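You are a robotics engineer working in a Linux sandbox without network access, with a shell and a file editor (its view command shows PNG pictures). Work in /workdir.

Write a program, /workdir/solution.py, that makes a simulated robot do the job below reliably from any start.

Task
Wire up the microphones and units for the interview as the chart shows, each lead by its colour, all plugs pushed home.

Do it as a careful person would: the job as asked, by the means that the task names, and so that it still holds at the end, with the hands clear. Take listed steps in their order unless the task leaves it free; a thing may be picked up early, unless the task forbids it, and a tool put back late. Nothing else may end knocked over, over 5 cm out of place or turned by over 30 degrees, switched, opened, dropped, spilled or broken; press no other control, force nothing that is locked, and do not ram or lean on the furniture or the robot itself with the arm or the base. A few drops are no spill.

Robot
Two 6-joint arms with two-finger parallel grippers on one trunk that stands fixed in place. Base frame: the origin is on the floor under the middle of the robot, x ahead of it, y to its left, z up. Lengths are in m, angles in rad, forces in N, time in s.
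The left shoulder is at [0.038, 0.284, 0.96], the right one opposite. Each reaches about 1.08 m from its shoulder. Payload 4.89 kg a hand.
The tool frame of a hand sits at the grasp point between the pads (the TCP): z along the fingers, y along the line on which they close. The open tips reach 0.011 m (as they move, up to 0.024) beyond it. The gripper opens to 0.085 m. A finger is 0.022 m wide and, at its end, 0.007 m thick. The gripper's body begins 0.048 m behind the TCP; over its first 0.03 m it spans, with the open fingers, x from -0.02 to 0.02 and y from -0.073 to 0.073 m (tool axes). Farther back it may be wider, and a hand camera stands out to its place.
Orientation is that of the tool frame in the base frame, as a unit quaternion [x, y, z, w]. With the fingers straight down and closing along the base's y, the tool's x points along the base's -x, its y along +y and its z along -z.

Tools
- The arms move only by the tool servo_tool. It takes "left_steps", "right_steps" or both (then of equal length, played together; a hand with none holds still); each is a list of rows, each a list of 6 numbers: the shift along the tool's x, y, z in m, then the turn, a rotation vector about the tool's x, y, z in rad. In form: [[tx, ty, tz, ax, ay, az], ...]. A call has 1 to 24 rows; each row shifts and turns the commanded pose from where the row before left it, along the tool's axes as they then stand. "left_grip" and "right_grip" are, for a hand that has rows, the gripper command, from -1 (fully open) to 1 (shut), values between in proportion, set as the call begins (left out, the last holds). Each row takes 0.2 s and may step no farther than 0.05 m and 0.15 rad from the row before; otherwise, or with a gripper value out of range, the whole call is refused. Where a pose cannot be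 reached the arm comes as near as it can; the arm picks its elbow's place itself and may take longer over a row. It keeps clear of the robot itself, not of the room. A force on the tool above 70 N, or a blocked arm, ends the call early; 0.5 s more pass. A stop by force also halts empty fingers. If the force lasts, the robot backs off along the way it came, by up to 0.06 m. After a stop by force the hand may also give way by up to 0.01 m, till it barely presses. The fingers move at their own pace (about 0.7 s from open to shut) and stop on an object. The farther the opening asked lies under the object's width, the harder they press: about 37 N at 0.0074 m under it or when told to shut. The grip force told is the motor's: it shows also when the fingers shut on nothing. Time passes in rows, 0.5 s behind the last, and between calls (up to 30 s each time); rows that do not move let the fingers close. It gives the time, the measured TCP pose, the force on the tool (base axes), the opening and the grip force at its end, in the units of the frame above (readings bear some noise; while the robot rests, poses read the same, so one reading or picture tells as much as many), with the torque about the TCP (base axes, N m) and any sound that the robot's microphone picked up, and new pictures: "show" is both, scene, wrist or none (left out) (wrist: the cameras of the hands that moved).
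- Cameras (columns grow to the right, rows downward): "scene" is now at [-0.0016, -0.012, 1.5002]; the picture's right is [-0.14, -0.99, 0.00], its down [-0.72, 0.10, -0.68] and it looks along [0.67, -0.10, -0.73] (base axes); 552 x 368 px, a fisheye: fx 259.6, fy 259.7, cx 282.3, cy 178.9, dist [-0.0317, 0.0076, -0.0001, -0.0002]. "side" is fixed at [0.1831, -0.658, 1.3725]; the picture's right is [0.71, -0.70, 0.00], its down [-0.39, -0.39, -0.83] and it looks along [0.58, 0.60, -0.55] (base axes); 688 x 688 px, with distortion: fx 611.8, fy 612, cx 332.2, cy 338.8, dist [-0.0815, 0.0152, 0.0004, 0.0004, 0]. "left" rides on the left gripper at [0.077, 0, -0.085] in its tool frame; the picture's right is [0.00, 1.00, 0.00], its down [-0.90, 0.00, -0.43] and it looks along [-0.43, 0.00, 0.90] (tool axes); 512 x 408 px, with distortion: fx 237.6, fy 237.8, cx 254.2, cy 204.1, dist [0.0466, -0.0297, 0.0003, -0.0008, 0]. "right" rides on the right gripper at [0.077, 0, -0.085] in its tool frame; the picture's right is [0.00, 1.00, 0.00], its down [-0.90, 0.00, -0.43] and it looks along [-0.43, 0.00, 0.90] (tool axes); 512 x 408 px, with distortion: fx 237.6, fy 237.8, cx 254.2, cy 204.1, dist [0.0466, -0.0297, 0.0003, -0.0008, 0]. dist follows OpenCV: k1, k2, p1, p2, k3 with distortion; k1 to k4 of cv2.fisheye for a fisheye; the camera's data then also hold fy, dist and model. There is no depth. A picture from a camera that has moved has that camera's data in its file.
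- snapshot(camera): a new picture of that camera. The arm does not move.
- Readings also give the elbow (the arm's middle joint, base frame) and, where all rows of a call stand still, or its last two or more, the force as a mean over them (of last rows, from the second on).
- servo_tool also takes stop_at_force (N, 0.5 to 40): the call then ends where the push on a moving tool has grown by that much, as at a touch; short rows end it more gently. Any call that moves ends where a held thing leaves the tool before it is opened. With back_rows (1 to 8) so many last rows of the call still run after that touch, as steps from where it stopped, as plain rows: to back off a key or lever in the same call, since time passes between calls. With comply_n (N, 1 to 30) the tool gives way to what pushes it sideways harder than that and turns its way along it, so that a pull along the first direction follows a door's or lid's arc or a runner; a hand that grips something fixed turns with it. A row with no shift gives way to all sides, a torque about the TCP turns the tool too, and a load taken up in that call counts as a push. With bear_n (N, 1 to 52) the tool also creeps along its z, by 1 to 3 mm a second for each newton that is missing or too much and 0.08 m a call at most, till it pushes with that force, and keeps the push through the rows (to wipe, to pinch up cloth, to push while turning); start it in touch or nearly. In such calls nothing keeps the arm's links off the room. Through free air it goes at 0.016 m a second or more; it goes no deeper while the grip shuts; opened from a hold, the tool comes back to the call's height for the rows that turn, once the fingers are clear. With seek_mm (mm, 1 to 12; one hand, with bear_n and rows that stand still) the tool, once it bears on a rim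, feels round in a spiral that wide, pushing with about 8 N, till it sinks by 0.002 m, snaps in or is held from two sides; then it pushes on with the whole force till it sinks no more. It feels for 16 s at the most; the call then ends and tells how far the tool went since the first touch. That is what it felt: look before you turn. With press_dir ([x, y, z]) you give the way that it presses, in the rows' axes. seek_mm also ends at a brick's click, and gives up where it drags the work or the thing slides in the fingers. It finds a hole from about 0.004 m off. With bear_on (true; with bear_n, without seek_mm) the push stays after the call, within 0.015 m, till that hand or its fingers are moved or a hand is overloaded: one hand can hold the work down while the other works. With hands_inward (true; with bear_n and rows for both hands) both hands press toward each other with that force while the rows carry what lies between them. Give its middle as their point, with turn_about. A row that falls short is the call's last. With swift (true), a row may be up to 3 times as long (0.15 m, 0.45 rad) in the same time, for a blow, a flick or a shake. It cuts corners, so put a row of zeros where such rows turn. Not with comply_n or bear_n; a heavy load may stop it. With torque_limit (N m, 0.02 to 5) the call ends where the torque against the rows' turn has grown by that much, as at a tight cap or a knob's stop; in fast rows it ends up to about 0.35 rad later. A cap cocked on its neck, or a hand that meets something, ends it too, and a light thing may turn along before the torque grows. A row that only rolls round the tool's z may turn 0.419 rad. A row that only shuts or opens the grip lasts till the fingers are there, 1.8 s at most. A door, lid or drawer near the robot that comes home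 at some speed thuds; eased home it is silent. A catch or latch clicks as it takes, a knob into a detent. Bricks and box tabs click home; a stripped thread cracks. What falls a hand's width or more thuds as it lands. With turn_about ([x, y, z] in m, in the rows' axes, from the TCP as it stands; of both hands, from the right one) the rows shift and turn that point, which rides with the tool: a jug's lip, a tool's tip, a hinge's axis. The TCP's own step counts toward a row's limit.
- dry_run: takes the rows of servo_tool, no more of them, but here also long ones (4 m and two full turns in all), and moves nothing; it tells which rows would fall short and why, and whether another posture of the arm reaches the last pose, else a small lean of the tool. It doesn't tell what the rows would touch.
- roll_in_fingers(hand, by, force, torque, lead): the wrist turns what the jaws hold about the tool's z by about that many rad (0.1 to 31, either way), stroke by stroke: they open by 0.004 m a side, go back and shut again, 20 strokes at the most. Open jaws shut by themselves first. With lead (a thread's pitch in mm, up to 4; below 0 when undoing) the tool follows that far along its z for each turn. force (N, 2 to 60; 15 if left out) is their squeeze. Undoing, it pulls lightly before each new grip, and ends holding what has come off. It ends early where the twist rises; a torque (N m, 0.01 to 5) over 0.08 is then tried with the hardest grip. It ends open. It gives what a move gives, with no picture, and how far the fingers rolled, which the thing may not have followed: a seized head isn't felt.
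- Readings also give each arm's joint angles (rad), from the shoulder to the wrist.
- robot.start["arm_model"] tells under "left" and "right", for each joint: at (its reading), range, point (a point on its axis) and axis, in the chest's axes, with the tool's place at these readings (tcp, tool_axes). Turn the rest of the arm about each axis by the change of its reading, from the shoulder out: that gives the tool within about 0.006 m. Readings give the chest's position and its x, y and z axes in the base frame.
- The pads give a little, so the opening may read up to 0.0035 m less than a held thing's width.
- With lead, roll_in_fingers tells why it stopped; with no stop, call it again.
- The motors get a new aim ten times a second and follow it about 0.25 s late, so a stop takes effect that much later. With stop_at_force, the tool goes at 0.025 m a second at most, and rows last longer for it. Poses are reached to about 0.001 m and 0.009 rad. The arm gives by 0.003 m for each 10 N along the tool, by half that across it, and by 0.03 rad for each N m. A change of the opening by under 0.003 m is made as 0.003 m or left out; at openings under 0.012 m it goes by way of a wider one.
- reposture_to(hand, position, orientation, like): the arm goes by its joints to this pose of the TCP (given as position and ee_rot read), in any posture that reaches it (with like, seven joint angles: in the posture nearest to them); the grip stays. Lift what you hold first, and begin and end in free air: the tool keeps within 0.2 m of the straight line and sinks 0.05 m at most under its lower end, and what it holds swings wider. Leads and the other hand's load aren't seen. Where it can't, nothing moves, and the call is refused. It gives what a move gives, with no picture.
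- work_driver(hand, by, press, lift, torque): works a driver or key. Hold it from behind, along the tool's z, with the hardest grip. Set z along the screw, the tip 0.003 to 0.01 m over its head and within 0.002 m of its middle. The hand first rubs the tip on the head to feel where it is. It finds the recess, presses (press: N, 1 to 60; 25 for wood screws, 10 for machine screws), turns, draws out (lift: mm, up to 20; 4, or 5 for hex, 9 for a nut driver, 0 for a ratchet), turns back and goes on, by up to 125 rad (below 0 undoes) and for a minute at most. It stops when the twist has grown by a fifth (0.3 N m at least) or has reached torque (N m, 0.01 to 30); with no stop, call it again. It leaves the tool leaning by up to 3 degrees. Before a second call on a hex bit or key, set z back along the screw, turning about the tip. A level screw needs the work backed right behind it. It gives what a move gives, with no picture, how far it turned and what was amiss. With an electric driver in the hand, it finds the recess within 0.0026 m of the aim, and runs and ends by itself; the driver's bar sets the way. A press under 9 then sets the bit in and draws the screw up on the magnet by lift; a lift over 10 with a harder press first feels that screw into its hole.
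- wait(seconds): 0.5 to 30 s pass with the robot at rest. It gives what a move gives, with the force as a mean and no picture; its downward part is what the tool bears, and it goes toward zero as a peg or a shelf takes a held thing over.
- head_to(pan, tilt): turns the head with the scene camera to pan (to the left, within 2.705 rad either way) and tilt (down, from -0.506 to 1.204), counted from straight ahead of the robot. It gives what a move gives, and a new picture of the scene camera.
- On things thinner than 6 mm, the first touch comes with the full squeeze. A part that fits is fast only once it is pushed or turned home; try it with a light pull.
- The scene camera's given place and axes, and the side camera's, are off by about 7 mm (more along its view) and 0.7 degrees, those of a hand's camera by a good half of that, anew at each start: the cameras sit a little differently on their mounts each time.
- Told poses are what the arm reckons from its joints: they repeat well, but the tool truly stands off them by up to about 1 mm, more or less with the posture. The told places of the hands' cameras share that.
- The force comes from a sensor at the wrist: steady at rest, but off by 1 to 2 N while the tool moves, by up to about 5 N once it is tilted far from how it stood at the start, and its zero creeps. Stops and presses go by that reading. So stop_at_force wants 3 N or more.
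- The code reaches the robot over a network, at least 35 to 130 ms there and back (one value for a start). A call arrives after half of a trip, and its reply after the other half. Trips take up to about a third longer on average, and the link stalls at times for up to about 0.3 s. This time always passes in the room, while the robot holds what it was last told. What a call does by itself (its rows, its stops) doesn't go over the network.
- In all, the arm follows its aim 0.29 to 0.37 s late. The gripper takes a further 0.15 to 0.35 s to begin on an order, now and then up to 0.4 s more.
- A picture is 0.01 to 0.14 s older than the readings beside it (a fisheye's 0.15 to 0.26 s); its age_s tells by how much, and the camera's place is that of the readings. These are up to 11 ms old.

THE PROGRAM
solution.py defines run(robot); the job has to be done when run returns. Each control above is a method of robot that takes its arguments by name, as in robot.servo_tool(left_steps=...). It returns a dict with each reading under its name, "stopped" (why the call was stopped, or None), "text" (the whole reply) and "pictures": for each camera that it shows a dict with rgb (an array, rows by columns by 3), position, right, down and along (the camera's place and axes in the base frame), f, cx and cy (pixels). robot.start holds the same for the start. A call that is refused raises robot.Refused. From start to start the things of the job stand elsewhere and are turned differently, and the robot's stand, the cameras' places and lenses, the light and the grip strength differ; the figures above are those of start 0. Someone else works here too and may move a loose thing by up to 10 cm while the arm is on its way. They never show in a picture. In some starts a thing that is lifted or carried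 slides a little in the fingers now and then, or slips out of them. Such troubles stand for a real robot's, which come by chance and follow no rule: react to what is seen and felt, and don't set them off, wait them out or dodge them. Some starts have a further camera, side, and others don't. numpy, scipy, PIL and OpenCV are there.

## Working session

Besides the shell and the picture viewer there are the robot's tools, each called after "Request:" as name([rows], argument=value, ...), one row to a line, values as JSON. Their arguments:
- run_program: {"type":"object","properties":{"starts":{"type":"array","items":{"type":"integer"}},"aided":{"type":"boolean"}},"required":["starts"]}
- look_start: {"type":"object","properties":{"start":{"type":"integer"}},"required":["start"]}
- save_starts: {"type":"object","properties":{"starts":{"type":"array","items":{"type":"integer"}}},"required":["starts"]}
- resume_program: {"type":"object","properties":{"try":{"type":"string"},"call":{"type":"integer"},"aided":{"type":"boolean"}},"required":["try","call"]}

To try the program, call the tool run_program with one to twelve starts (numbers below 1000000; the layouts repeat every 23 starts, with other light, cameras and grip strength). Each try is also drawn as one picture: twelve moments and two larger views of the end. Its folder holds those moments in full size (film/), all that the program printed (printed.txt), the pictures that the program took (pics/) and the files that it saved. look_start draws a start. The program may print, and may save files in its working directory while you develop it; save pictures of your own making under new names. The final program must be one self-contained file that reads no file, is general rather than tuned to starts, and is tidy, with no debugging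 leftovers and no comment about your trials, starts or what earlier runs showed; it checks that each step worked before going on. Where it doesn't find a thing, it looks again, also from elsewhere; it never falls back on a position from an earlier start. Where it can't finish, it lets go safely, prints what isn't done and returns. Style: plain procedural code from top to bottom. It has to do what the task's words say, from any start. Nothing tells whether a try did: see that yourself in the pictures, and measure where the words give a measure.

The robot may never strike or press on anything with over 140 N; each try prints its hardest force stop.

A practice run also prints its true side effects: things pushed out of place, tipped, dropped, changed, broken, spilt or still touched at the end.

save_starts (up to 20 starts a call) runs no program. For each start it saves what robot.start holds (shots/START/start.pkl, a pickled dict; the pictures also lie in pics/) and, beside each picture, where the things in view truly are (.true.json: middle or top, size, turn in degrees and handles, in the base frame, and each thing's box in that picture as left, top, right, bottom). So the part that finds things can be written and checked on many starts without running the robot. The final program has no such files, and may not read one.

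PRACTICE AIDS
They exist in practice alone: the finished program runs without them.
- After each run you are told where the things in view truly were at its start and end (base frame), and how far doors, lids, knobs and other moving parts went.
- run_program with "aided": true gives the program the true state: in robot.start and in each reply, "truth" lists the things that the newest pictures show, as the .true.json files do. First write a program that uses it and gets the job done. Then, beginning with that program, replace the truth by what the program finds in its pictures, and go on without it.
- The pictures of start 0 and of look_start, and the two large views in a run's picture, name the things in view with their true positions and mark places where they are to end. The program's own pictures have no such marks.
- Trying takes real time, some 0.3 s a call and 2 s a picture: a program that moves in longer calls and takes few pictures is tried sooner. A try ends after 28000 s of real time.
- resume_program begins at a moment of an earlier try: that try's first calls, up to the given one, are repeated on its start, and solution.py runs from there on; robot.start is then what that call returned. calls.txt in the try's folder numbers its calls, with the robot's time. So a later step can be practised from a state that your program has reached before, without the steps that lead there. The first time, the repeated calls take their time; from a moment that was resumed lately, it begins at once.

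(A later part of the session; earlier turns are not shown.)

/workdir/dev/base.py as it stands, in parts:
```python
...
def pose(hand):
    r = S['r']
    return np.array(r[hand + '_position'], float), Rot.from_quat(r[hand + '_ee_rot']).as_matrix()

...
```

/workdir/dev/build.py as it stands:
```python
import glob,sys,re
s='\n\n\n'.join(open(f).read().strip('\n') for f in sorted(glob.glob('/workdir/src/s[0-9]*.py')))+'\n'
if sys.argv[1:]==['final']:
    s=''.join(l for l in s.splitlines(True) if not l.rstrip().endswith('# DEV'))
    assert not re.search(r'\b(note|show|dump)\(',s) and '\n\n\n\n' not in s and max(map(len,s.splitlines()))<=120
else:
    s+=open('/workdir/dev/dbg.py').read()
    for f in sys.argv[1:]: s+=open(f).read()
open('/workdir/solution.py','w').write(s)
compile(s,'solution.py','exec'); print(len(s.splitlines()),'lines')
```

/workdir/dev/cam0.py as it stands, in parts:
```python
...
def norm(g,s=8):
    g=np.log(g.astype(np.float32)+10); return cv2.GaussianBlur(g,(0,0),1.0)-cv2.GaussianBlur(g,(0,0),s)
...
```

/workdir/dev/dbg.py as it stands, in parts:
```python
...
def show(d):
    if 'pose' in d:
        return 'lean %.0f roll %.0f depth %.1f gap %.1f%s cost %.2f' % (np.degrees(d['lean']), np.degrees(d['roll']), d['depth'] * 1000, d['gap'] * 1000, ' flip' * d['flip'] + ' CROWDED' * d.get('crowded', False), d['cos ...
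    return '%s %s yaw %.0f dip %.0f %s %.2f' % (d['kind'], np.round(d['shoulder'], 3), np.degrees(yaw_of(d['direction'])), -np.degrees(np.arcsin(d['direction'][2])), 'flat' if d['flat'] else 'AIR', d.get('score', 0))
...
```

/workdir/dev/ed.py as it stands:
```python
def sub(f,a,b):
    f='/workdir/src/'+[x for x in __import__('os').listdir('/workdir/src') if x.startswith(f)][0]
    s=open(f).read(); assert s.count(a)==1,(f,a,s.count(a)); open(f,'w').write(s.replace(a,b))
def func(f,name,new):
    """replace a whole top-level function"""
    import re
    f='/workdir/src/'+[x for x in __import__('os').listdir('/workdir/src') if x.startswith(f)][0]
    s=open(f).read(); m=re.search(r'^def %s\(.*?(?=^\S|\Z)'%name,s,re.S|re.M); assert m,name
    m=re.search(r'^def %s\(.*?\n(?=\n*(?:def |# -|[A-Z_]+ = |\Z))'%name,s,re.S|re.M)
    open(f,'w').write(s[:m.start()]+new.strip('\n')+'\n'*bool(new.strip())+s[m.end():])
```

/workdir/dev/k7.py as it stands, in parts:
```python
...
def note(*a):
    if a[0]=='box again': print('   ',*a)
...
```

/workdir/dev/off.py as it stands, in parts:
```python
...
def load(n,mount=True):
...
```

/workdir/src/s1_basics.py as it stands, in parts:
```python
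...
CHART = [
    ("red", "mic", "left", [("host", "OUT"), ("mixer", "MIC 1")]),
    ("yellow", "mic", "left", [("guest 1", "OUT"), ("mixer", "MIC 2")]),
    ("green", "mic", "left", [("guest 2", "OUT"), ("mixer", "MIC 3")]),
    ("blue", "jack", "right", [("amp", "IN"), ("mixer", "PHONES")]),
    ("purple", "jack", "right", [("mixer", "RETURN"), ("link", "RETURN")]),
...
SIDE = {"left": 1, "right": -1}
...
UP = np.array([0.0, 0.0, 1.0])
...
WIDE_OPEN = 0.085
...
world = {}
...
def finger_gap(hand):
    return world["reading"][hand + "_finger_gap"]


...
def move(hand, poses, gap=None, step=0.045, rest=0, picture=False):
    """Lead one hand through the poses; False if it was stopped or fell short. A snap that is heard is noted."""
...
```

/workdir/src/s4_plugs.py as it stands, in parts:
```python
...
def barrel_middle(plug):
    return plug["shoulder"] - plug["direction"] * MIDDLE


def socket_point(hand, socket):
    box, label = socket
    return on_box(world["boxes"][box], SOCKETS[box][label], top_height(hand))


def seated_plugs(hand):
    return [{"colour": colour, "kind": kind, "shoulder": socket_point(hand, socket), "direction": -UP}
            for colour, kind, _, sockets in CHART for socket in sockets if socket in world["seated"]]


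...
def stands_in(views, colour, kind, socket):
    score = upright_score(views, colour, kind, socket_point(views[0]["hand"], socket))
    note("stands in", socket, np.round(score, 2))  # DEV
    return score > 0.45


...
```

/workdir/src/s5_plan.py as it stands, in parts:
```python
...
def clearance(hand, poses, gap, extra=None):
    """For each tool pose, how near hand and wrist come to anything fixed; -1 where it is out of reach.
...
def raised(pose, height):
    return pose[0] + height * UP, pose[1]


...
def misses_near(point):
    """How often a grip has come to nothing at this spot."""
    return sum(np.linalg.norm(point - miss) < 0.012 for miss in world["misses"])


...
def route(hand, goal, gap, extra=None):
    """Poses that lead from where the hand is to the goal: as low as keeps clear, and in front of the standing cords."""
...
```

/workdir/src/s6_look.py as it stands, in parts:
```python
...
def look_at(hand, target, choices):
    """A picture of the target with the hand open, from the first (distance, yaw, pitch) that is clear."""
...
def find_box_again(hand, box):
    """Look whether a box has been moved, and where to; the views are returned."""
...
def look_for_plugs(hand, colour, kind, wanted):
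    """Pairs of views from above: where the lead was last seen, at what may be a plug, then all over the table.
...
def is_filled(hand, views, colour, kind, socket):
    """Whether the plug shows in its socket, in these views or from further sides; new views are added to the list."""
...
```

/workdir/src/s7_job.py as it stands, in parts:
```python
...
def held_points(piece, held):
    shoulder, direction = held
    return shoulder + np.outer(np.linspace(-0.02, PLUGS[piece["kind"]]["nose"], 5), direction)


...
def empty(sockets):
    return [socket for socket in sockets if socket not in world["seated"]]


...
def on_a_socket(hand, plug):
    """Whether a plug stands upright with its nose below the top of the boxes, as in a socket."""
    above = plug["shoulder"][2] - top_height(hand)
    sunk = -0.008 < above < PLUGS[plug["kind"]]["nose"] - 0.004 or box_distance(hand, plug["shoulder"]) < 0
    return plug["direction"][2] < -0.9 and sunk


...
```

View /workdir/tmp/m.png

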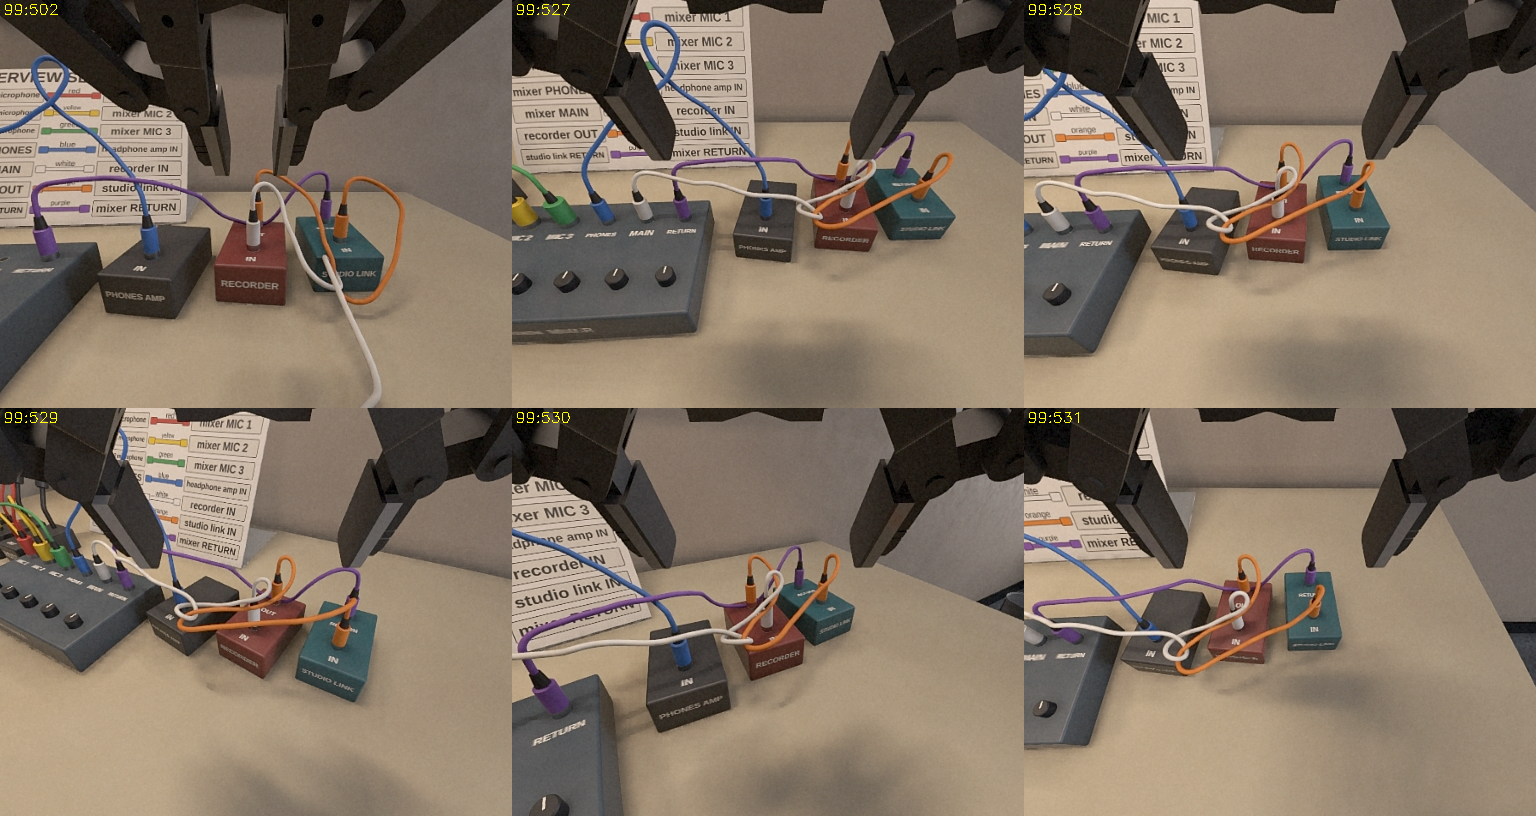

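```bash
cd /workdir && python3 - <<'E'
import pickle
L=pickle.load(open('/workdir/runs/013_start89/log.pkl','rb'))
for i,e in enumerate(L):
    if e[2].get('heard') and e[2]['heard']!='snap': print(i,repr(e[2]['heard']),[l for l in e[2]['text'].split('\n') if 'pop' in l or 'heard' in l])
import glob
print({(e[2].get('heard')) for f in glob.glob('/workdir/runs/01[2-5]*/log.pkl') for e in pickle.load(open(f,'rb'))}, sum('pop' in e[2].get('text','') for f in glob.glob('/workdir/runs/01[2-5]*/log.pkl') for e in pickle.load(open(f,'rb'))))
E
cat > tmp/e4.py <<'E'
import sys
sys.path.insert(0,'/workdir/dev')
from ed import sub, func
sub('s1','''    """Lead one hand through the poses; False if it was stopped or fell short. A snap that is heard is noted."""''',
'''    """Lead one hand through the poses; False if it was stopped or fell short.

    The snap of a plug that goes home is noted, and so is the pop of one that is pulled out."""''')
sub('s1','''        world["snapped"] |= "snap" in reply["text"]
''','''        world["snapped"] |= "snap" in reply["text"]
        world["popped"] |= "pop" in reply["text"]
''')
sub('s7','''"random": np.random.default_rng(0), "snapped": False,
                  "mount": {}, "top": {}, "table colour": {}, "touches": {hand: [] for hand in SIDE},
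                  "boxes": {}, "seated": set(), "rechecked": set(), "last seen": {}, "misses": []})''',
'''"random": np.random.default_rng(0),
                  "mount": {}, "top": {}, "table colour": {}, "touches": {hand: [] for hand in SIDE}, "boxes": {},
                  "seated": set(), "rechecked": set(), "last seen": {}, "misses": [], "snapped": False, "popped": False})''')
# overhead lift
sub('s7','''def line_up(hand''','''def slack_lift(hand, plug, held, pose):
    """How far above the pose a lead's second plug is first taken, if its two sockets are near each other.

    This draws the slack cord up into a standing loop; one that hung forward would catch the other leads."""
    shoulder = pose[0] + pose[1] @ held[0]
    spans = [shoulder - anchor["shoulder"] for anchor in seated_plugs(hand) if anchor["colour"] == plug["colour"]]
    for lift in (0.16, 0.13, 0.10) if spans else ():
        if np.linalg.norm(spans[0] + lift * UP) < 0.3 and clearance(hand, [raised(pose, lift)], WIDE_OPEN)[0] > 0.01:
            return lift
    return 0.0


def line_up(hand''')
sub('s7','''    if not move(hand, route(hand, before, finger_gap(hand), held_points(plug, held))):
        return None, None
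''','''    lift = slack_lift(hand, plug, held, before)
    note("lift", lift)  # DEV
    way = route(hand, raised(before, lift), finger_gap(hand), held_points(plug, held))
    if not move(hand, way + [before] if lift else way):
        return None, None
''')
# final check
func('s6','check_plugs','')
func('s6','is_filled','')
sub('s7','''def run(robot):''','''def is_filled(hand, views, colour, kind, socket):
    """Whether the plug shows in its socket, in these views or from further sides; new views are added to the list."""
    for yaw in (0, 0.5, -0.5):
        if views and stands_in(views, colour, kind, socket):
            return True
        choices = list(product((0.28, 0.33, 0.38), (yaw,), (0.4, 0.55)))
        views.append(look_at(hand, socket_point(hand, socket) + 0.02 * UP, choices))
    if stands_in(views, colour, kind, socket):
        return True
    views += find_box_again(hand, socket[0])
    return stands_in(views, colour, kind, socket)


def lies_loose(hand, colour, kind, sockets):
    """Whether more plugs of a lead lie about than it has empty sockets."""
    plugs, _ = look_for_plugs(hand, colour, kind, len(empty(sockets)) + 1)
    note("loose?", [show(plug) for plug in plugs])  # DEV
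    return sum(plug["score"] > 0.8 and not on_a_socket(hand, plug) for plug in plugs) > len(empty(sockets))


def check_plugs(hand):
    """Look at the sockets that this hand has filled.

    Cords may hide a plug, so one that does not show counts as out only if a pop was heard or it is seen lying loose."""
    views = []
    for colour, kind, its_hand, sockets in CHART:
        for socket in sockets:
            if its_hand == hand and socket in world["seated"] and not is_filled(hand, views, colour, kind, socket):
                if world["popped"] or lies_loose(hand, colour, kind, sockets):
                    note("GONE", socket)  # DEV
                    world["seated"].remove(socket)


def run(robot):''')
sub('s7','''            world["misses"].append(barrel_middle(chosen))
            continue
''','''            world["misses"].append(barrel_middle(chosen))
            if len(plugs) == 1 and misses_near(barrel_middle(chosen)) >= 3:
                return
            continue
''')
E
python3 tmp/e4.py; python3 dev/build.py final; python3 dev/build.py; grep -n -E '^.{121,}$' src/*.py | grep -v '# DEV' | cut -c1-90; tail -12 src/s6_look.py
```

```text
401 'pop' ['heard: pop']
{None, 'pop', 'thud', 'snap'} 1
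1795 lines
src/s7_job.py:378:                  "seated": set(), "rechecked": set(), "last seen": {}, 
        views.append(look_at(hand, middle, choices))
    found = find_plugs(views, plug["colour"], plug["kind"])
    if all(seen["score"] < 0.9 or np.linalg.norm(barrel_middle(seen) - middle) > 0.008 for seen in found):
        found.append(fit_plug(views, plug["colour"], plug["kind"], plug["shoulder"], plug["direction"]))
    near = [seen for seen in found if np.linalg.norm(barrel_middle(seen) - middle) < 0.03 and seen["score"] > 0.7]
    seen = max(near, key=lambda seen: seen["score"] - 25 * np.linalg.norm(barrel_middle(seen) - middle), default=None)
    note("close look", seen and (np.round((seen["shoulder"] - plug["shoulder"]) * 1000, 1), show(seen)))  # DEV
    return seen, views



Traceback (most recent call last):
  File "/workdir/dev/build.py", line 5, in <module>
    assert not re.search(r'\b(note|show|dump)\(',s) and '\n\n\n\n' not in s and max(map(len,s.splitlines()))<=120
           ^^^^^^^^^^^^^^^^^^^^^^^^^^^^^^^^^^^^^^^^^^^^^^^^^^^^^^^^^^^^^^^^^^^^^^^^^^^^^^^^^^^^^^^^^^^^^^^^^^^^^^
AssertionError
```

```bash
cd /workdir && sed -n 360,400p src/s7_job.py && wc -l src/*
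```

```text
def check_plugs(hand):
    """Look at the sockets that this hand has filled.

    Cords may hide a plug, so one that does not show counts as out only if a pop was heard or it is seen lying loose."""
    views = []
    for colour, kind, its_hand, sockets in CHART:
        for socket in sockets:
            if its_hand == hand and socket in world["seated"] and not is_filled(hand, views, colour, kind, socket):
                if world["popped"] or lies_loose(hand, colour, kind, sockets):
                    note("GONE", socket)  # DEV
                    world["seated"].remove(socket)


def run(robot):
    world.clear()
    world.update({"robot": robot, "reading": robot.start, "random": np.random.default_rng(0),
                  "mount": {}, "top": {}, "table colour": {}, "touches": {hand: [] for hand in SIDE}, "boxes": {},
                  "seated": set(), "rechecked": set(), "last seen": {}, "misses": [], "snapped": False, "popped": False})
    world["aim"] = {hand: measured_pose(hand) for hand in SIDE}
    if not find_mixer():
        print("Not done: the mixer was not found, so nothing is wired.")
        return
    hands = []
    for hand in ("right", "left"):
        park(OTHER[hand])
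        if calibrate_hand(hand) and find_boxes(hand):
            hands.insert(0, hand)
    for _ in range(3):
        for hand in hands:
            park(OTHER[hand])
            for colour, kind, its_hand, sockets in CHART:
                if its_hand == hand:
                    connect(colour, kind, hand, sockets)
        for hand in reversed(hands):
            park(OTHER[hand])
            check_plugs(hand)
        if len(world["seated"]) == 2 * len(CHART):
            break
        world["misses"].clear()
    for hand in SIDE:
  221 src/s1_basics.py
  105 src/s2_camera.py
  175 src/s3_boxes.py
  321 src/s4_plugs.py
  354 src/s5_plan.py
  173 src/s6_look.py
  404 src/s7_job.py
 1753 total
```

```bash
cd /workdir && python3 - <<'EOF'
import sys
sys.path.insert(0,'/workdir/dev')
from ed import sub
sub('s7','''                  "seated": set(), "rechecked": set(), "last seen": {}, "misses": [], "snapped": False, "popped": False})''','''                  "seated": set(), "rechecked": set(), "last seen": {}, "misses": [],
                  "snapped": False, "popped": False})''')
EOF
python3 dev/build.py final && cp solution.py tmp/final_v7.py && python3 dev/build.py && cp -r src old/src_v7 && cat src/s7_job.py
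```

```text
1726 lines
1796 lines


# ---------------------------------------------------------------- handling a plug

def force(hand):
    return np.array(world["reading"][hand + "_force"], float)


def holds(hand, kind):
    """Whether the fingers stand as wide apart as the thing is thick, so that they hold it alone and squarely."""
    width = 2 * PLUGS[kind]["radius"]
    return (0.0005 if kind in ("pin", "cord") else width - 0.001) < finger_gap(hand) < width + 0.001


def felt_offset(hand):
    """How much higher than the camera says the fingertips have found the table."""
    return float(np.median(world["touches"][hand])) if world["touches"][hand] else 0.0


def feel_for_table(hand, pose, gap):
    """Lower the fingertips till they touch: how far above the seen table that is, or None without a touch."""
    free, above = force(hand)[2], lowest_corner(pose, gap) - table_height(hand)
    for beyond in (0.002, 0.0035, 0.005):
        if not move(hand, [raised(pose, felt_offset(hand) - above - beyond)], step=0.008, rest=2):
            return None
        if force(hand)[2] - free > 2.2:
            return lowest_corner(measured_pose(hand), gap) - table_height(hand)
    return None


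def take(hand, piece, grasp):
    """Grip a plug or a stretch of cord and lift it a little: how it sits in the tool frame, or None."""
    kind, gap, offset = piece["kind"], grasp["gap"], felt_offset(hand)
    pose, approach = grasp["pose"], grasp["approach"]
    ready = (move(hand, route(hand, shifted(pose, 0.05 * approach), max(gap, finger_gap(hand))), gap)
             and move(hand, [shifted(pose, 0.015 * approach)], step=0.015, rest=2))
    if ready and lowest_corner(pose, gap) < table_height(hand) + 0.003:
        touch = feel_for_table(hand, pose, gap)
        note("touch", touch and round(touch * 1000, 1), force(hand))  # DEV
        if touch is not None and touch < offset + (0.0015 if world["touches"][hand] else 0.003):
            world["touches"][hand].append(touch)
            offset = touch
        elif touch is not None:
            ready = grasp["depth"] - (touch - offset) > 0.002
            pose = raised(pose, touch - offset)
    if ready and move(hand, [raised(pose, offset)], step=0.008, rest=1):
        held = in_hand({**piece, "shoulder": piece["shoulder"] + offset * UP}, measured_pose(hand))
        move(hand, [], 0.0)
        move(hand, [], rest=2)
        note("grip", finger_gap(hand), force(hand))  # DEV
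        if holds(hand, kind) and move(hand, [shifted(pose, 0.03 * approach)], step=0.015) and holds(hand, kind):
            return held
    world["misses"].append(barrel_middle(piece))
    move(hand, [], gap)
    move(hand, [shifted(world["aim"][hand], 0.05 * approach)], step=0.025)
    return None


def held_points(piece, held):
    shoulder, direction = held
    return shoulder + np.outer(np.linspace(-0.02, PLUGS[piece["kind"]]["nose"], 5), direction)


def put_down(hand, plug, piece, held, views):
    """Lay the plug on a free part of the table, whether it is held by its barrel or by its cord."""
    resting = plan_resting(hand, plug, piece, held, views)
    if resting is None:
        origin = piece["shoulder"]
        resting = resting_pose(hand, piece["kind"], held, origin, yaw_of(piece["direction"])), origin
    pose, world["last seen"][plug["colour"]] = resting
    hanging = min(piece["ahead"] + GRIP, 0.09) if piece["kind"] == "cord" else 0.0
    over = shifted(pose, (0.04 + hanging / 2) * UP + hanging / 2 * pose[1] @ held[1])
    if finger_gap(hand) > 0.0005:
        if (move(hand, [raised(world["aim"][hand], hanging / 2)], step=0.02)
                and move(hand, route(hand, over, finger_gap(hand), held_points(piece, held)), step=0.025)):
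            move(hand, [raised(pose, felt_offset(hand))], step=0.012, rest=1)
    move(hand, [], release_gap(piece["kind"]) + 0.004)
    move(hand, [raised(world["aim"][hand], 0.06)], step=0.02)


def shoulder_height(hand, held):
    """How far the held plug's shoulder is above the top of the boxes."""
    p, R = measured_pose(hand)
    return (p + R @ held[0])[2] - top_height(hand) - felt_offset(hand)


def slack_lift(hand, plug, held, pose):
    """How far above the pose a lead's second plug is first taken, if its two sockets are near each other.

    This draws the slack cord up into a standing loop; one that hung forward would catch the other leads."""
    shoulder = pose[0] + pose[1] @ held[0]
    spans = [shoulder - anchor["shoulder"] for anchor in seated_plugs(hand) if anchor["colour"] == plug["colour"]]
    for lift in (0.16, 0.13, 0.10) if spans else ():
        if np.linalg.norm(spans[0] + lift * UP) < 0.3 and clearance(hand, [raised(pose, lift)], WIDE_OPEN)[0] > 0.01:
            return lift
    return 0.0


def line_up(hand, plug, held, socket, yaw):
    """Bring the plug upright over the socket from the front, and look at both.

    Gives how the plug is held and the socket's middle; either is None if it is not seen."""
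    kind, point = plug["kind"], socket_point(hand, socket)
    heights = PLUGS[kind]["nose"] + np.array([0.048, 0.022])
    before = shifted(plugging_pose(held, point + heights[0] * UP, yaw), -0.07 * heading(yaw))
    lift = slack_lift(hand, plug, held, before)
    note("lift", lift)  # DEV
    way = route(hand, raised(before, lift), finger_gap(hand), held_points(plug, held))
    if not move(hand, way + [before] if lift else way):
        return None, None
    for _ in range(2):
        views = []
        for height in heights:
            views.append(look(hand, [plugging_pose(held, point + height * UP, yaw)]))
            if not holds(hand, kind):
                return None, None
        thought, held = held, measure_held(views, kind, held)
        if held is None:
            return None, None
        if held[1] @ thought[1] > np.cos(0.12):
            break
    sightings = [locate_socket(view, socket, world["boxes"][socket[0]]) for view in views]
    found, clearness = max(sightings, key=lambda sighting: sighting[1])
    note("socket", socket, "yaw", round(np.degrees(yaw)), None if found is None else np.round((found - point) * 1000, 1), round(clearness, 2))  # DEV
    return held, found if clearness > 0.45 else None


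def find_hole(hand, kind, held, point, yaw):
    """Feel with the tip till it sinks in; a miss is put down to a tilt in the pads. How it is then held, or None."""
    nose = PLUGS[kind]["nose"]
    for forward, sideways in ((0, 0), (-1, 0), (1, 0), (0, 1), (0, -1), (-2, 0), (2, 0)):
        guess = moved_in_hand(held, (0, 0, 0.0022 * forward / (GRIP + nose), 0.002 * sideways))
        entry = plugging_pose(guess, point + nose * UP, yaw)
        if not (move(hand, [raised(entry, 0.004)], step=0.012)
                and move(hand, [raised(entry, -0.006 if kind == "jack" else -0.009)], step=0.003, rest=1)):
            break
        note("try", forward, sideways, "depth", round((nose - shoulder_height(hand, guess)) * 1000, 1), force(hand))  # DEV
        if shoulder_height(hand, guess) < nose - 0.0025:
            return guess
        move(hand, [raised(entry, 0.004)], step=0.012)
    move(hand, [raised(world["aim"][hand], 0.02)], step=0.012)
    return None


def push(hand, held, point, yaw, presses):
    """Push down by aiming so far below where the plug is, till it snaps or slides too far; then ease off."""
    home = plugging_pose(held, point, yaw)
    for press, forward in presses:
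        aim = shifted(home, (shoulder_height(hand, held) - press) * UP + forward * heading(yaw))
        pushed = move(hand, [aim], step=0.004, rest=1)
        note("push", round(press * 1000), "height", round(shoulder_height(hand, held) * 1000, 1), force(hand), world["snapped"])  # DEV
        if world["snapped"] or not pushed or shoulder_height(hand, held) < -0.004:
            break
    height = shoulder_height(hand, held)
    move(hand, [raised(home, height)], step=0.01, rest=2)
    return height


def let_go(hand, kind):
    """Open the fingers a little and draw them out from among the cords; gives the view from there."""
    move(hand, [], release_gap(kind))
    move(hand, [backed_off(world["aim"][hand], 0.04)], step=0.02)
    return look(hand, [backed_off(world["aim"][hand], RETREAT - 0.04)])


def press_home(hand, kind, point, yaw, height):
    """Shut the fingertips round the cone of a plug that stands in its socket and press on the barrel's back.

    Tells whether it snapped in or is down on the box."""
    R, barrel = tool(yaw, np.pi / 4), PLUGS[kind]["barrel"]
    held = np.array([0.011, 0, 0.024]) - barrel * R[2], -R[2]
    pose = plugging_pose(held, point + (height + 0.003) * UP, yaw)
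    if np.linalg.norm(world["aim"][hand][0] - pose[0]) > 0.05:
        move(hand, route(hand, backed_off(pose, RETREAT), WIDE_OPEN), release_gap(kind))
    move(hand, [pose], release_gap(kind), step=0.012, rest=1)
    move(hand, [], 0.0)
    move(hand, [], rest=2)
    note("cone", finger_gap(hand), force(hand))  # DEV
    if not 0.003 < finger_gap(hand) < 2 * PLUGS[kind]["radius"] + 0.001:
        return False
    presses = [(0.015, 0), (0.020, 0), (0.022, 0.002), (0.022, -0.002),
               (0.028, 0), (0.028, 0.003), (0.028, -0.003), (0.034, 0)]
    height = push(hand, held, point, yaw, presses)
    return world["snapped"] or abs(height) < 0.001


def finish(hand, plug, socket, home):
    """Let go of a plug, and count its socket as filled if it went home and is seen to stand there."""
    view = let_go(hand, plug["kind"])
    if (stands_in([view], plug["colour"], plug["kind"], socket) and home) or world["snapped"]:
        world["seated"].add(socket)


def push_home(hand, kind, held, point, yaw):
    """Push a plug whose tip is in the hole; if it slides in the fingers instead, press on its back."""
    height = push(hand, held, point, yaw, [(press, 0) for press in (0.012, 0.013, 0.015, 0.018, 0.021)])
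    if world["snapped"]:
        return True
    slid = measure_held([look(hand, [])], kind, held)
    height = max(shoulder_height(hand, slid) if slid else height + 0.005, 0)
    move(hand, [], release_gap(kind))
    return press_home(hand, kind, point, yaw, height)


def put_in(hand, plug, held, socket):
    """Carry the plug over the socket, find the hole and push it home. If it is still held after all: how.

    A socket that does not show is only tried once its box has been looked for again."""
    kind, tried = plug["kind"], []
    for _ in range(2):
        plan = plan_plugging(hand, kind, held, socket, tried)
        if plan is None:
            break
        yaw = plan[1]
        tried.append(yaw)
        seen, found = line_up(hand, plug, held, socket, yaw)
        held = seen or held
        if seen is not None and (found is not None or socket in world["rechecked"]):
            (aim, aim_axes), (p, R) = world["aim"][hand], measured_pose(hand)
            lag = aim - p + (aim_axes - R) @ held[0]
            point = (socket_point(hand, socket) if found is None else found) + lag + felt_offset(hand) * UP
            world["snapped"] = False
            entered = find_hole(hand, kind, held, point, yaw)
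            if entered is not None:
                finish(hand, plug, socket, push_home(hand, kind, entered, point, yaw))
                return None
        if box_distance(hand, measured_pose(hand)[0] * [1, 1, 0]) < 0.06:
            move(hand, [shifted(world["aim"][hand], 0.02 * UP - 0.08 * heading(yaw))], step=0.025)
        if seen is None or found is not None:
            break
    return held


# ---------------------------------------------------------------- the job

def empty(sockets):
    return [socket for socket in sockets if socket not in world["seated"]]


def loose_neighbours(hand, views, colour):
    return [plug for other, kind, its_hand, sockets in CHART if other != colour and its_hand == hand and empty(sockets)
            for plug in find_plugs(views, other, kind)]


def on_a_socket(hand, plug):
    """Whether a plug stands upright with its nose below the top of the boxes, as in a socket."""
    above = plug["shoulder"][2] - top_height(hand)
    sunk = -0.008 < above < PLUGS[plug["kind"]]["nose"] - 0.004 or box_distance(hand, plug["shoulder"]) < 0
    return plug["direction"][2] < -0.9 and sunk


def standing_in(hand, plug, sockets):
    """The socket in which a plug stands, not yet home; or None."""
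    for socket in sockets:
        offset = plug["shoulder"] - socket_point(hand, socket)
        off_axis = np.linalg.norm(offset - plug["direction"] * (offset @ plug["direction"]))
        if plug["direction"][2] < -0.94 and off_axis < 0.004 and offset[2] < PLUGS[plug["kind"]]["nose"] - 0.002:
            return socket
    return None


def settle_upright(hand, plug, sockets):
    """Press home a plug that stands in one of its sockets; if it stands elsewhere, see whether a box has moved."""
    kind, socket = plug["kind"], standing_in(hand, plug, empty(sockets))
    plan = socket and plan_plugging(hand, kind, (np.array([0.012, 0, 0.036]), unit([1, 0, 1])), socket)
    note("UPRIGHT", socket)  # DEV
    if plan:
        point, world["snapped"] = socket_point(hand, socket), False
        home = press_home(hand, kind, point + felt_offset(hand) * UP, plan[1], (plug["shoulder"] - point)[2])
        finish(hand, plug, socket, home)
    else:
        for box, _ in sockets:
            find_box_again(hand, box)


def shift_plug(hand, plug, neighbours, views, needed):
    """Try to lay a plug somewhere better; False if there is no grip for that, or only a crowded one and no need."""
    cord = trace_cord(views, plug)
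    views = without_lead(views, plug, cord)
    pinch = plan_pinch(hand, plug, cord, neighbours, views)
    note("PINCH", needed, pinch and (show(pinch[0]), show(pinch[1])))  # DEV
    if pinch is None or (pinch[1]["crowded"] and not needed):
        return False
    held = take(hand, *pinch)
    if held is not None:
        put_down(hand, plug, pinch[0], held, views)
    return True


def plug_in(hand, plug, grasp, socket, views):
    """Take a plug and put it in; if it does not go in, lay it down and see whether the box has moved."""
    held = take(hand, plug, grasp)
    if held is None:
        return
    held = put_in(hand, plug, held, socket)
    if held is not None:
        put_down(hand, plug, plug, held, [without(view, plug_rods(plug), 0.0012) for view in views])
    if socket not in world["seated"]:
        find_box_again(hand, socket[0])
        world["rechecked"].add(socket)


def connect(colour, kind, hand, sockets):
    """Put both plugs of one lead in; one that lies badly is first laid somewhere better."""
    shifts = 0
    for _ in range(12):
        if not empty(sockets):
            return
        note("---", colour, empty(sockets))  # DEV
        plugs, views = look_for_plugs(hand, colour, kind, len(empty(sockets)))
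        note("plugs", [show(plug) for plug in plugs])  # DEV
        if not plugs:
            return
        world["last seen"][colour] = np.mean([barrel_middle(plug) for plug in plugs], 0)
        neighbours = loose_neighbours(hand, views, colour)
        upright = [plug for plug in plugs if on_a_socket(hand, plug)]
        chosen = upright[0] if upright else choose_plug(hand, plugs, neighbours, empty(sockets), views)
        plug, close_views = look_closely(hand, chosen)
        if plug is None:
            world["misses"].append(barrel_middle(chosen))
            if len(plugs) == 1 and misses_near(barrel_middle(chosen)) >= 3:
                return
            continue
        if on_a_socket(hand, plug):
            settle_upright(hand, plug, sockets)
            continue
        plug["twins"] = [twin for twin in plugs if twin is not chosen]
        neighbours, views = neighbours + plug["twins"], views + close_views
        dump(hand=hand, plug=plug, neighbours=neighbours, empty=empty(sockets), views=views)  # DEV
        plan = plan_connection(hand, plug, neighbours, empty(sockets), views)
        awkward = plan is None or (plan["grasp"]["crowded"] and shifts < 5)
        if awkward and shift_plug(hand, plug, neighbours, views, plan is None):
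            shifts += 1
        elif plan is None:
            world["misses"].append(barrel_middle(plug))
        else:
            note("plan", plan["socket"], show(plan["grasp"]), round(plan["cost"], 2))  # DEV
            plug_in(hand, plug, plan["grasp"], plan["socket"], views)


def is_filled(hand, views, colour, kind, socket):
    """Whether the plug shows in its socket, in these views or from further sides; new views are added to the list."""
    for yaw in (0, 0.5, -0.5):
        if views and stands_in(views, colour, kind, socket):
            return True
        choices = list(product((0.28, 0.33, 0.38), (yaw,), (0.4, 0.55)))
        views.append(look_at(hand, socket_point(hand, socket) + 0.02 * UP, choices))
    if stands_in(views, colour, kind, socket):
        return True
    views += find_box_again(hand, socket[0])
    return stands_in(views, colour, kind, socket)


def lies_loose(hand, colour, kind, sockets):
    """Whether more plugs of a lead lie about than it has empty sockets."""
    plugs, _ = look_for_plugs(hand, colour, kind, len(empty(sockets)) + 1)
    note("loose?", [show(plug) for plug in plugs])  # DEV
    return sum(plug["score"] > 0.8 and not on_a_socket(hand, plug) for plug in plugs) > len(empty(sockets))


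def check_plugs(hand):
    """Look at the sockets that this hand has filled.

    Cords may hide a plug, so one that does not show counts as out only if a pop was heard or it is seen lying loose."""
    views = []
    for colour, kind, its_hand, sockets in CHART:
        for socket in sockets:
            if its_hand == hand and socket in world["seated"] and not is_filled(hand, views, colour, kind, socket):
                if world["popped"] or lies_loose(hand, colour, kind, sockets):
                    note("GONE", socket)  # DEV
                    world["seated"].remove(socket)


def run(robot):
    world.clear()
    world.update({"robot": robot, "reading": robot.start, "random": np.random.default_rng(0),
                  "mount": {}, "top": {}, "table colour": {}, "touches": {hand: [] for hand in SIDE}, "boxes": {},
                  "seated": set(), "rechecked": set(), "last seen": {}, "misses": [],
                  "snapped": False, "popped": False})
    world["aim"] = {hand: measured_pose(hand) for hand in SIDE}
    if not find_mixer():
        print("Not done: the mixer was not found, so nothing is wired.")
        return
    hands = []
    for hand in ("right", "left"):
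        park(OTHER[hand])
        if calibrate_hand(hand) and find_boxes(hand):
            hands.insert(0, hand)
    for _ in range(3):
        for hand in hands:
            park(OTHER[hand])
            for colour, kind, its_hand, sockets in CHART:
                if its_hand == hand:
                    connect(colour, kind, hand, sockets)
        for hand in reversed(hands):
            park(OTHER[hand])
            check_plugs(hand)
        if len(world["seated"]) == 2 * len(CHART):
            break
        world["misses"].clear()
    for hand in SIDE:
        park(hand)
    for colour, _, _, sockets in CHART:
        for box, label in empty(sockets):
            print(f"Not done: the {colour} lead is not in {box} {label}.")
```

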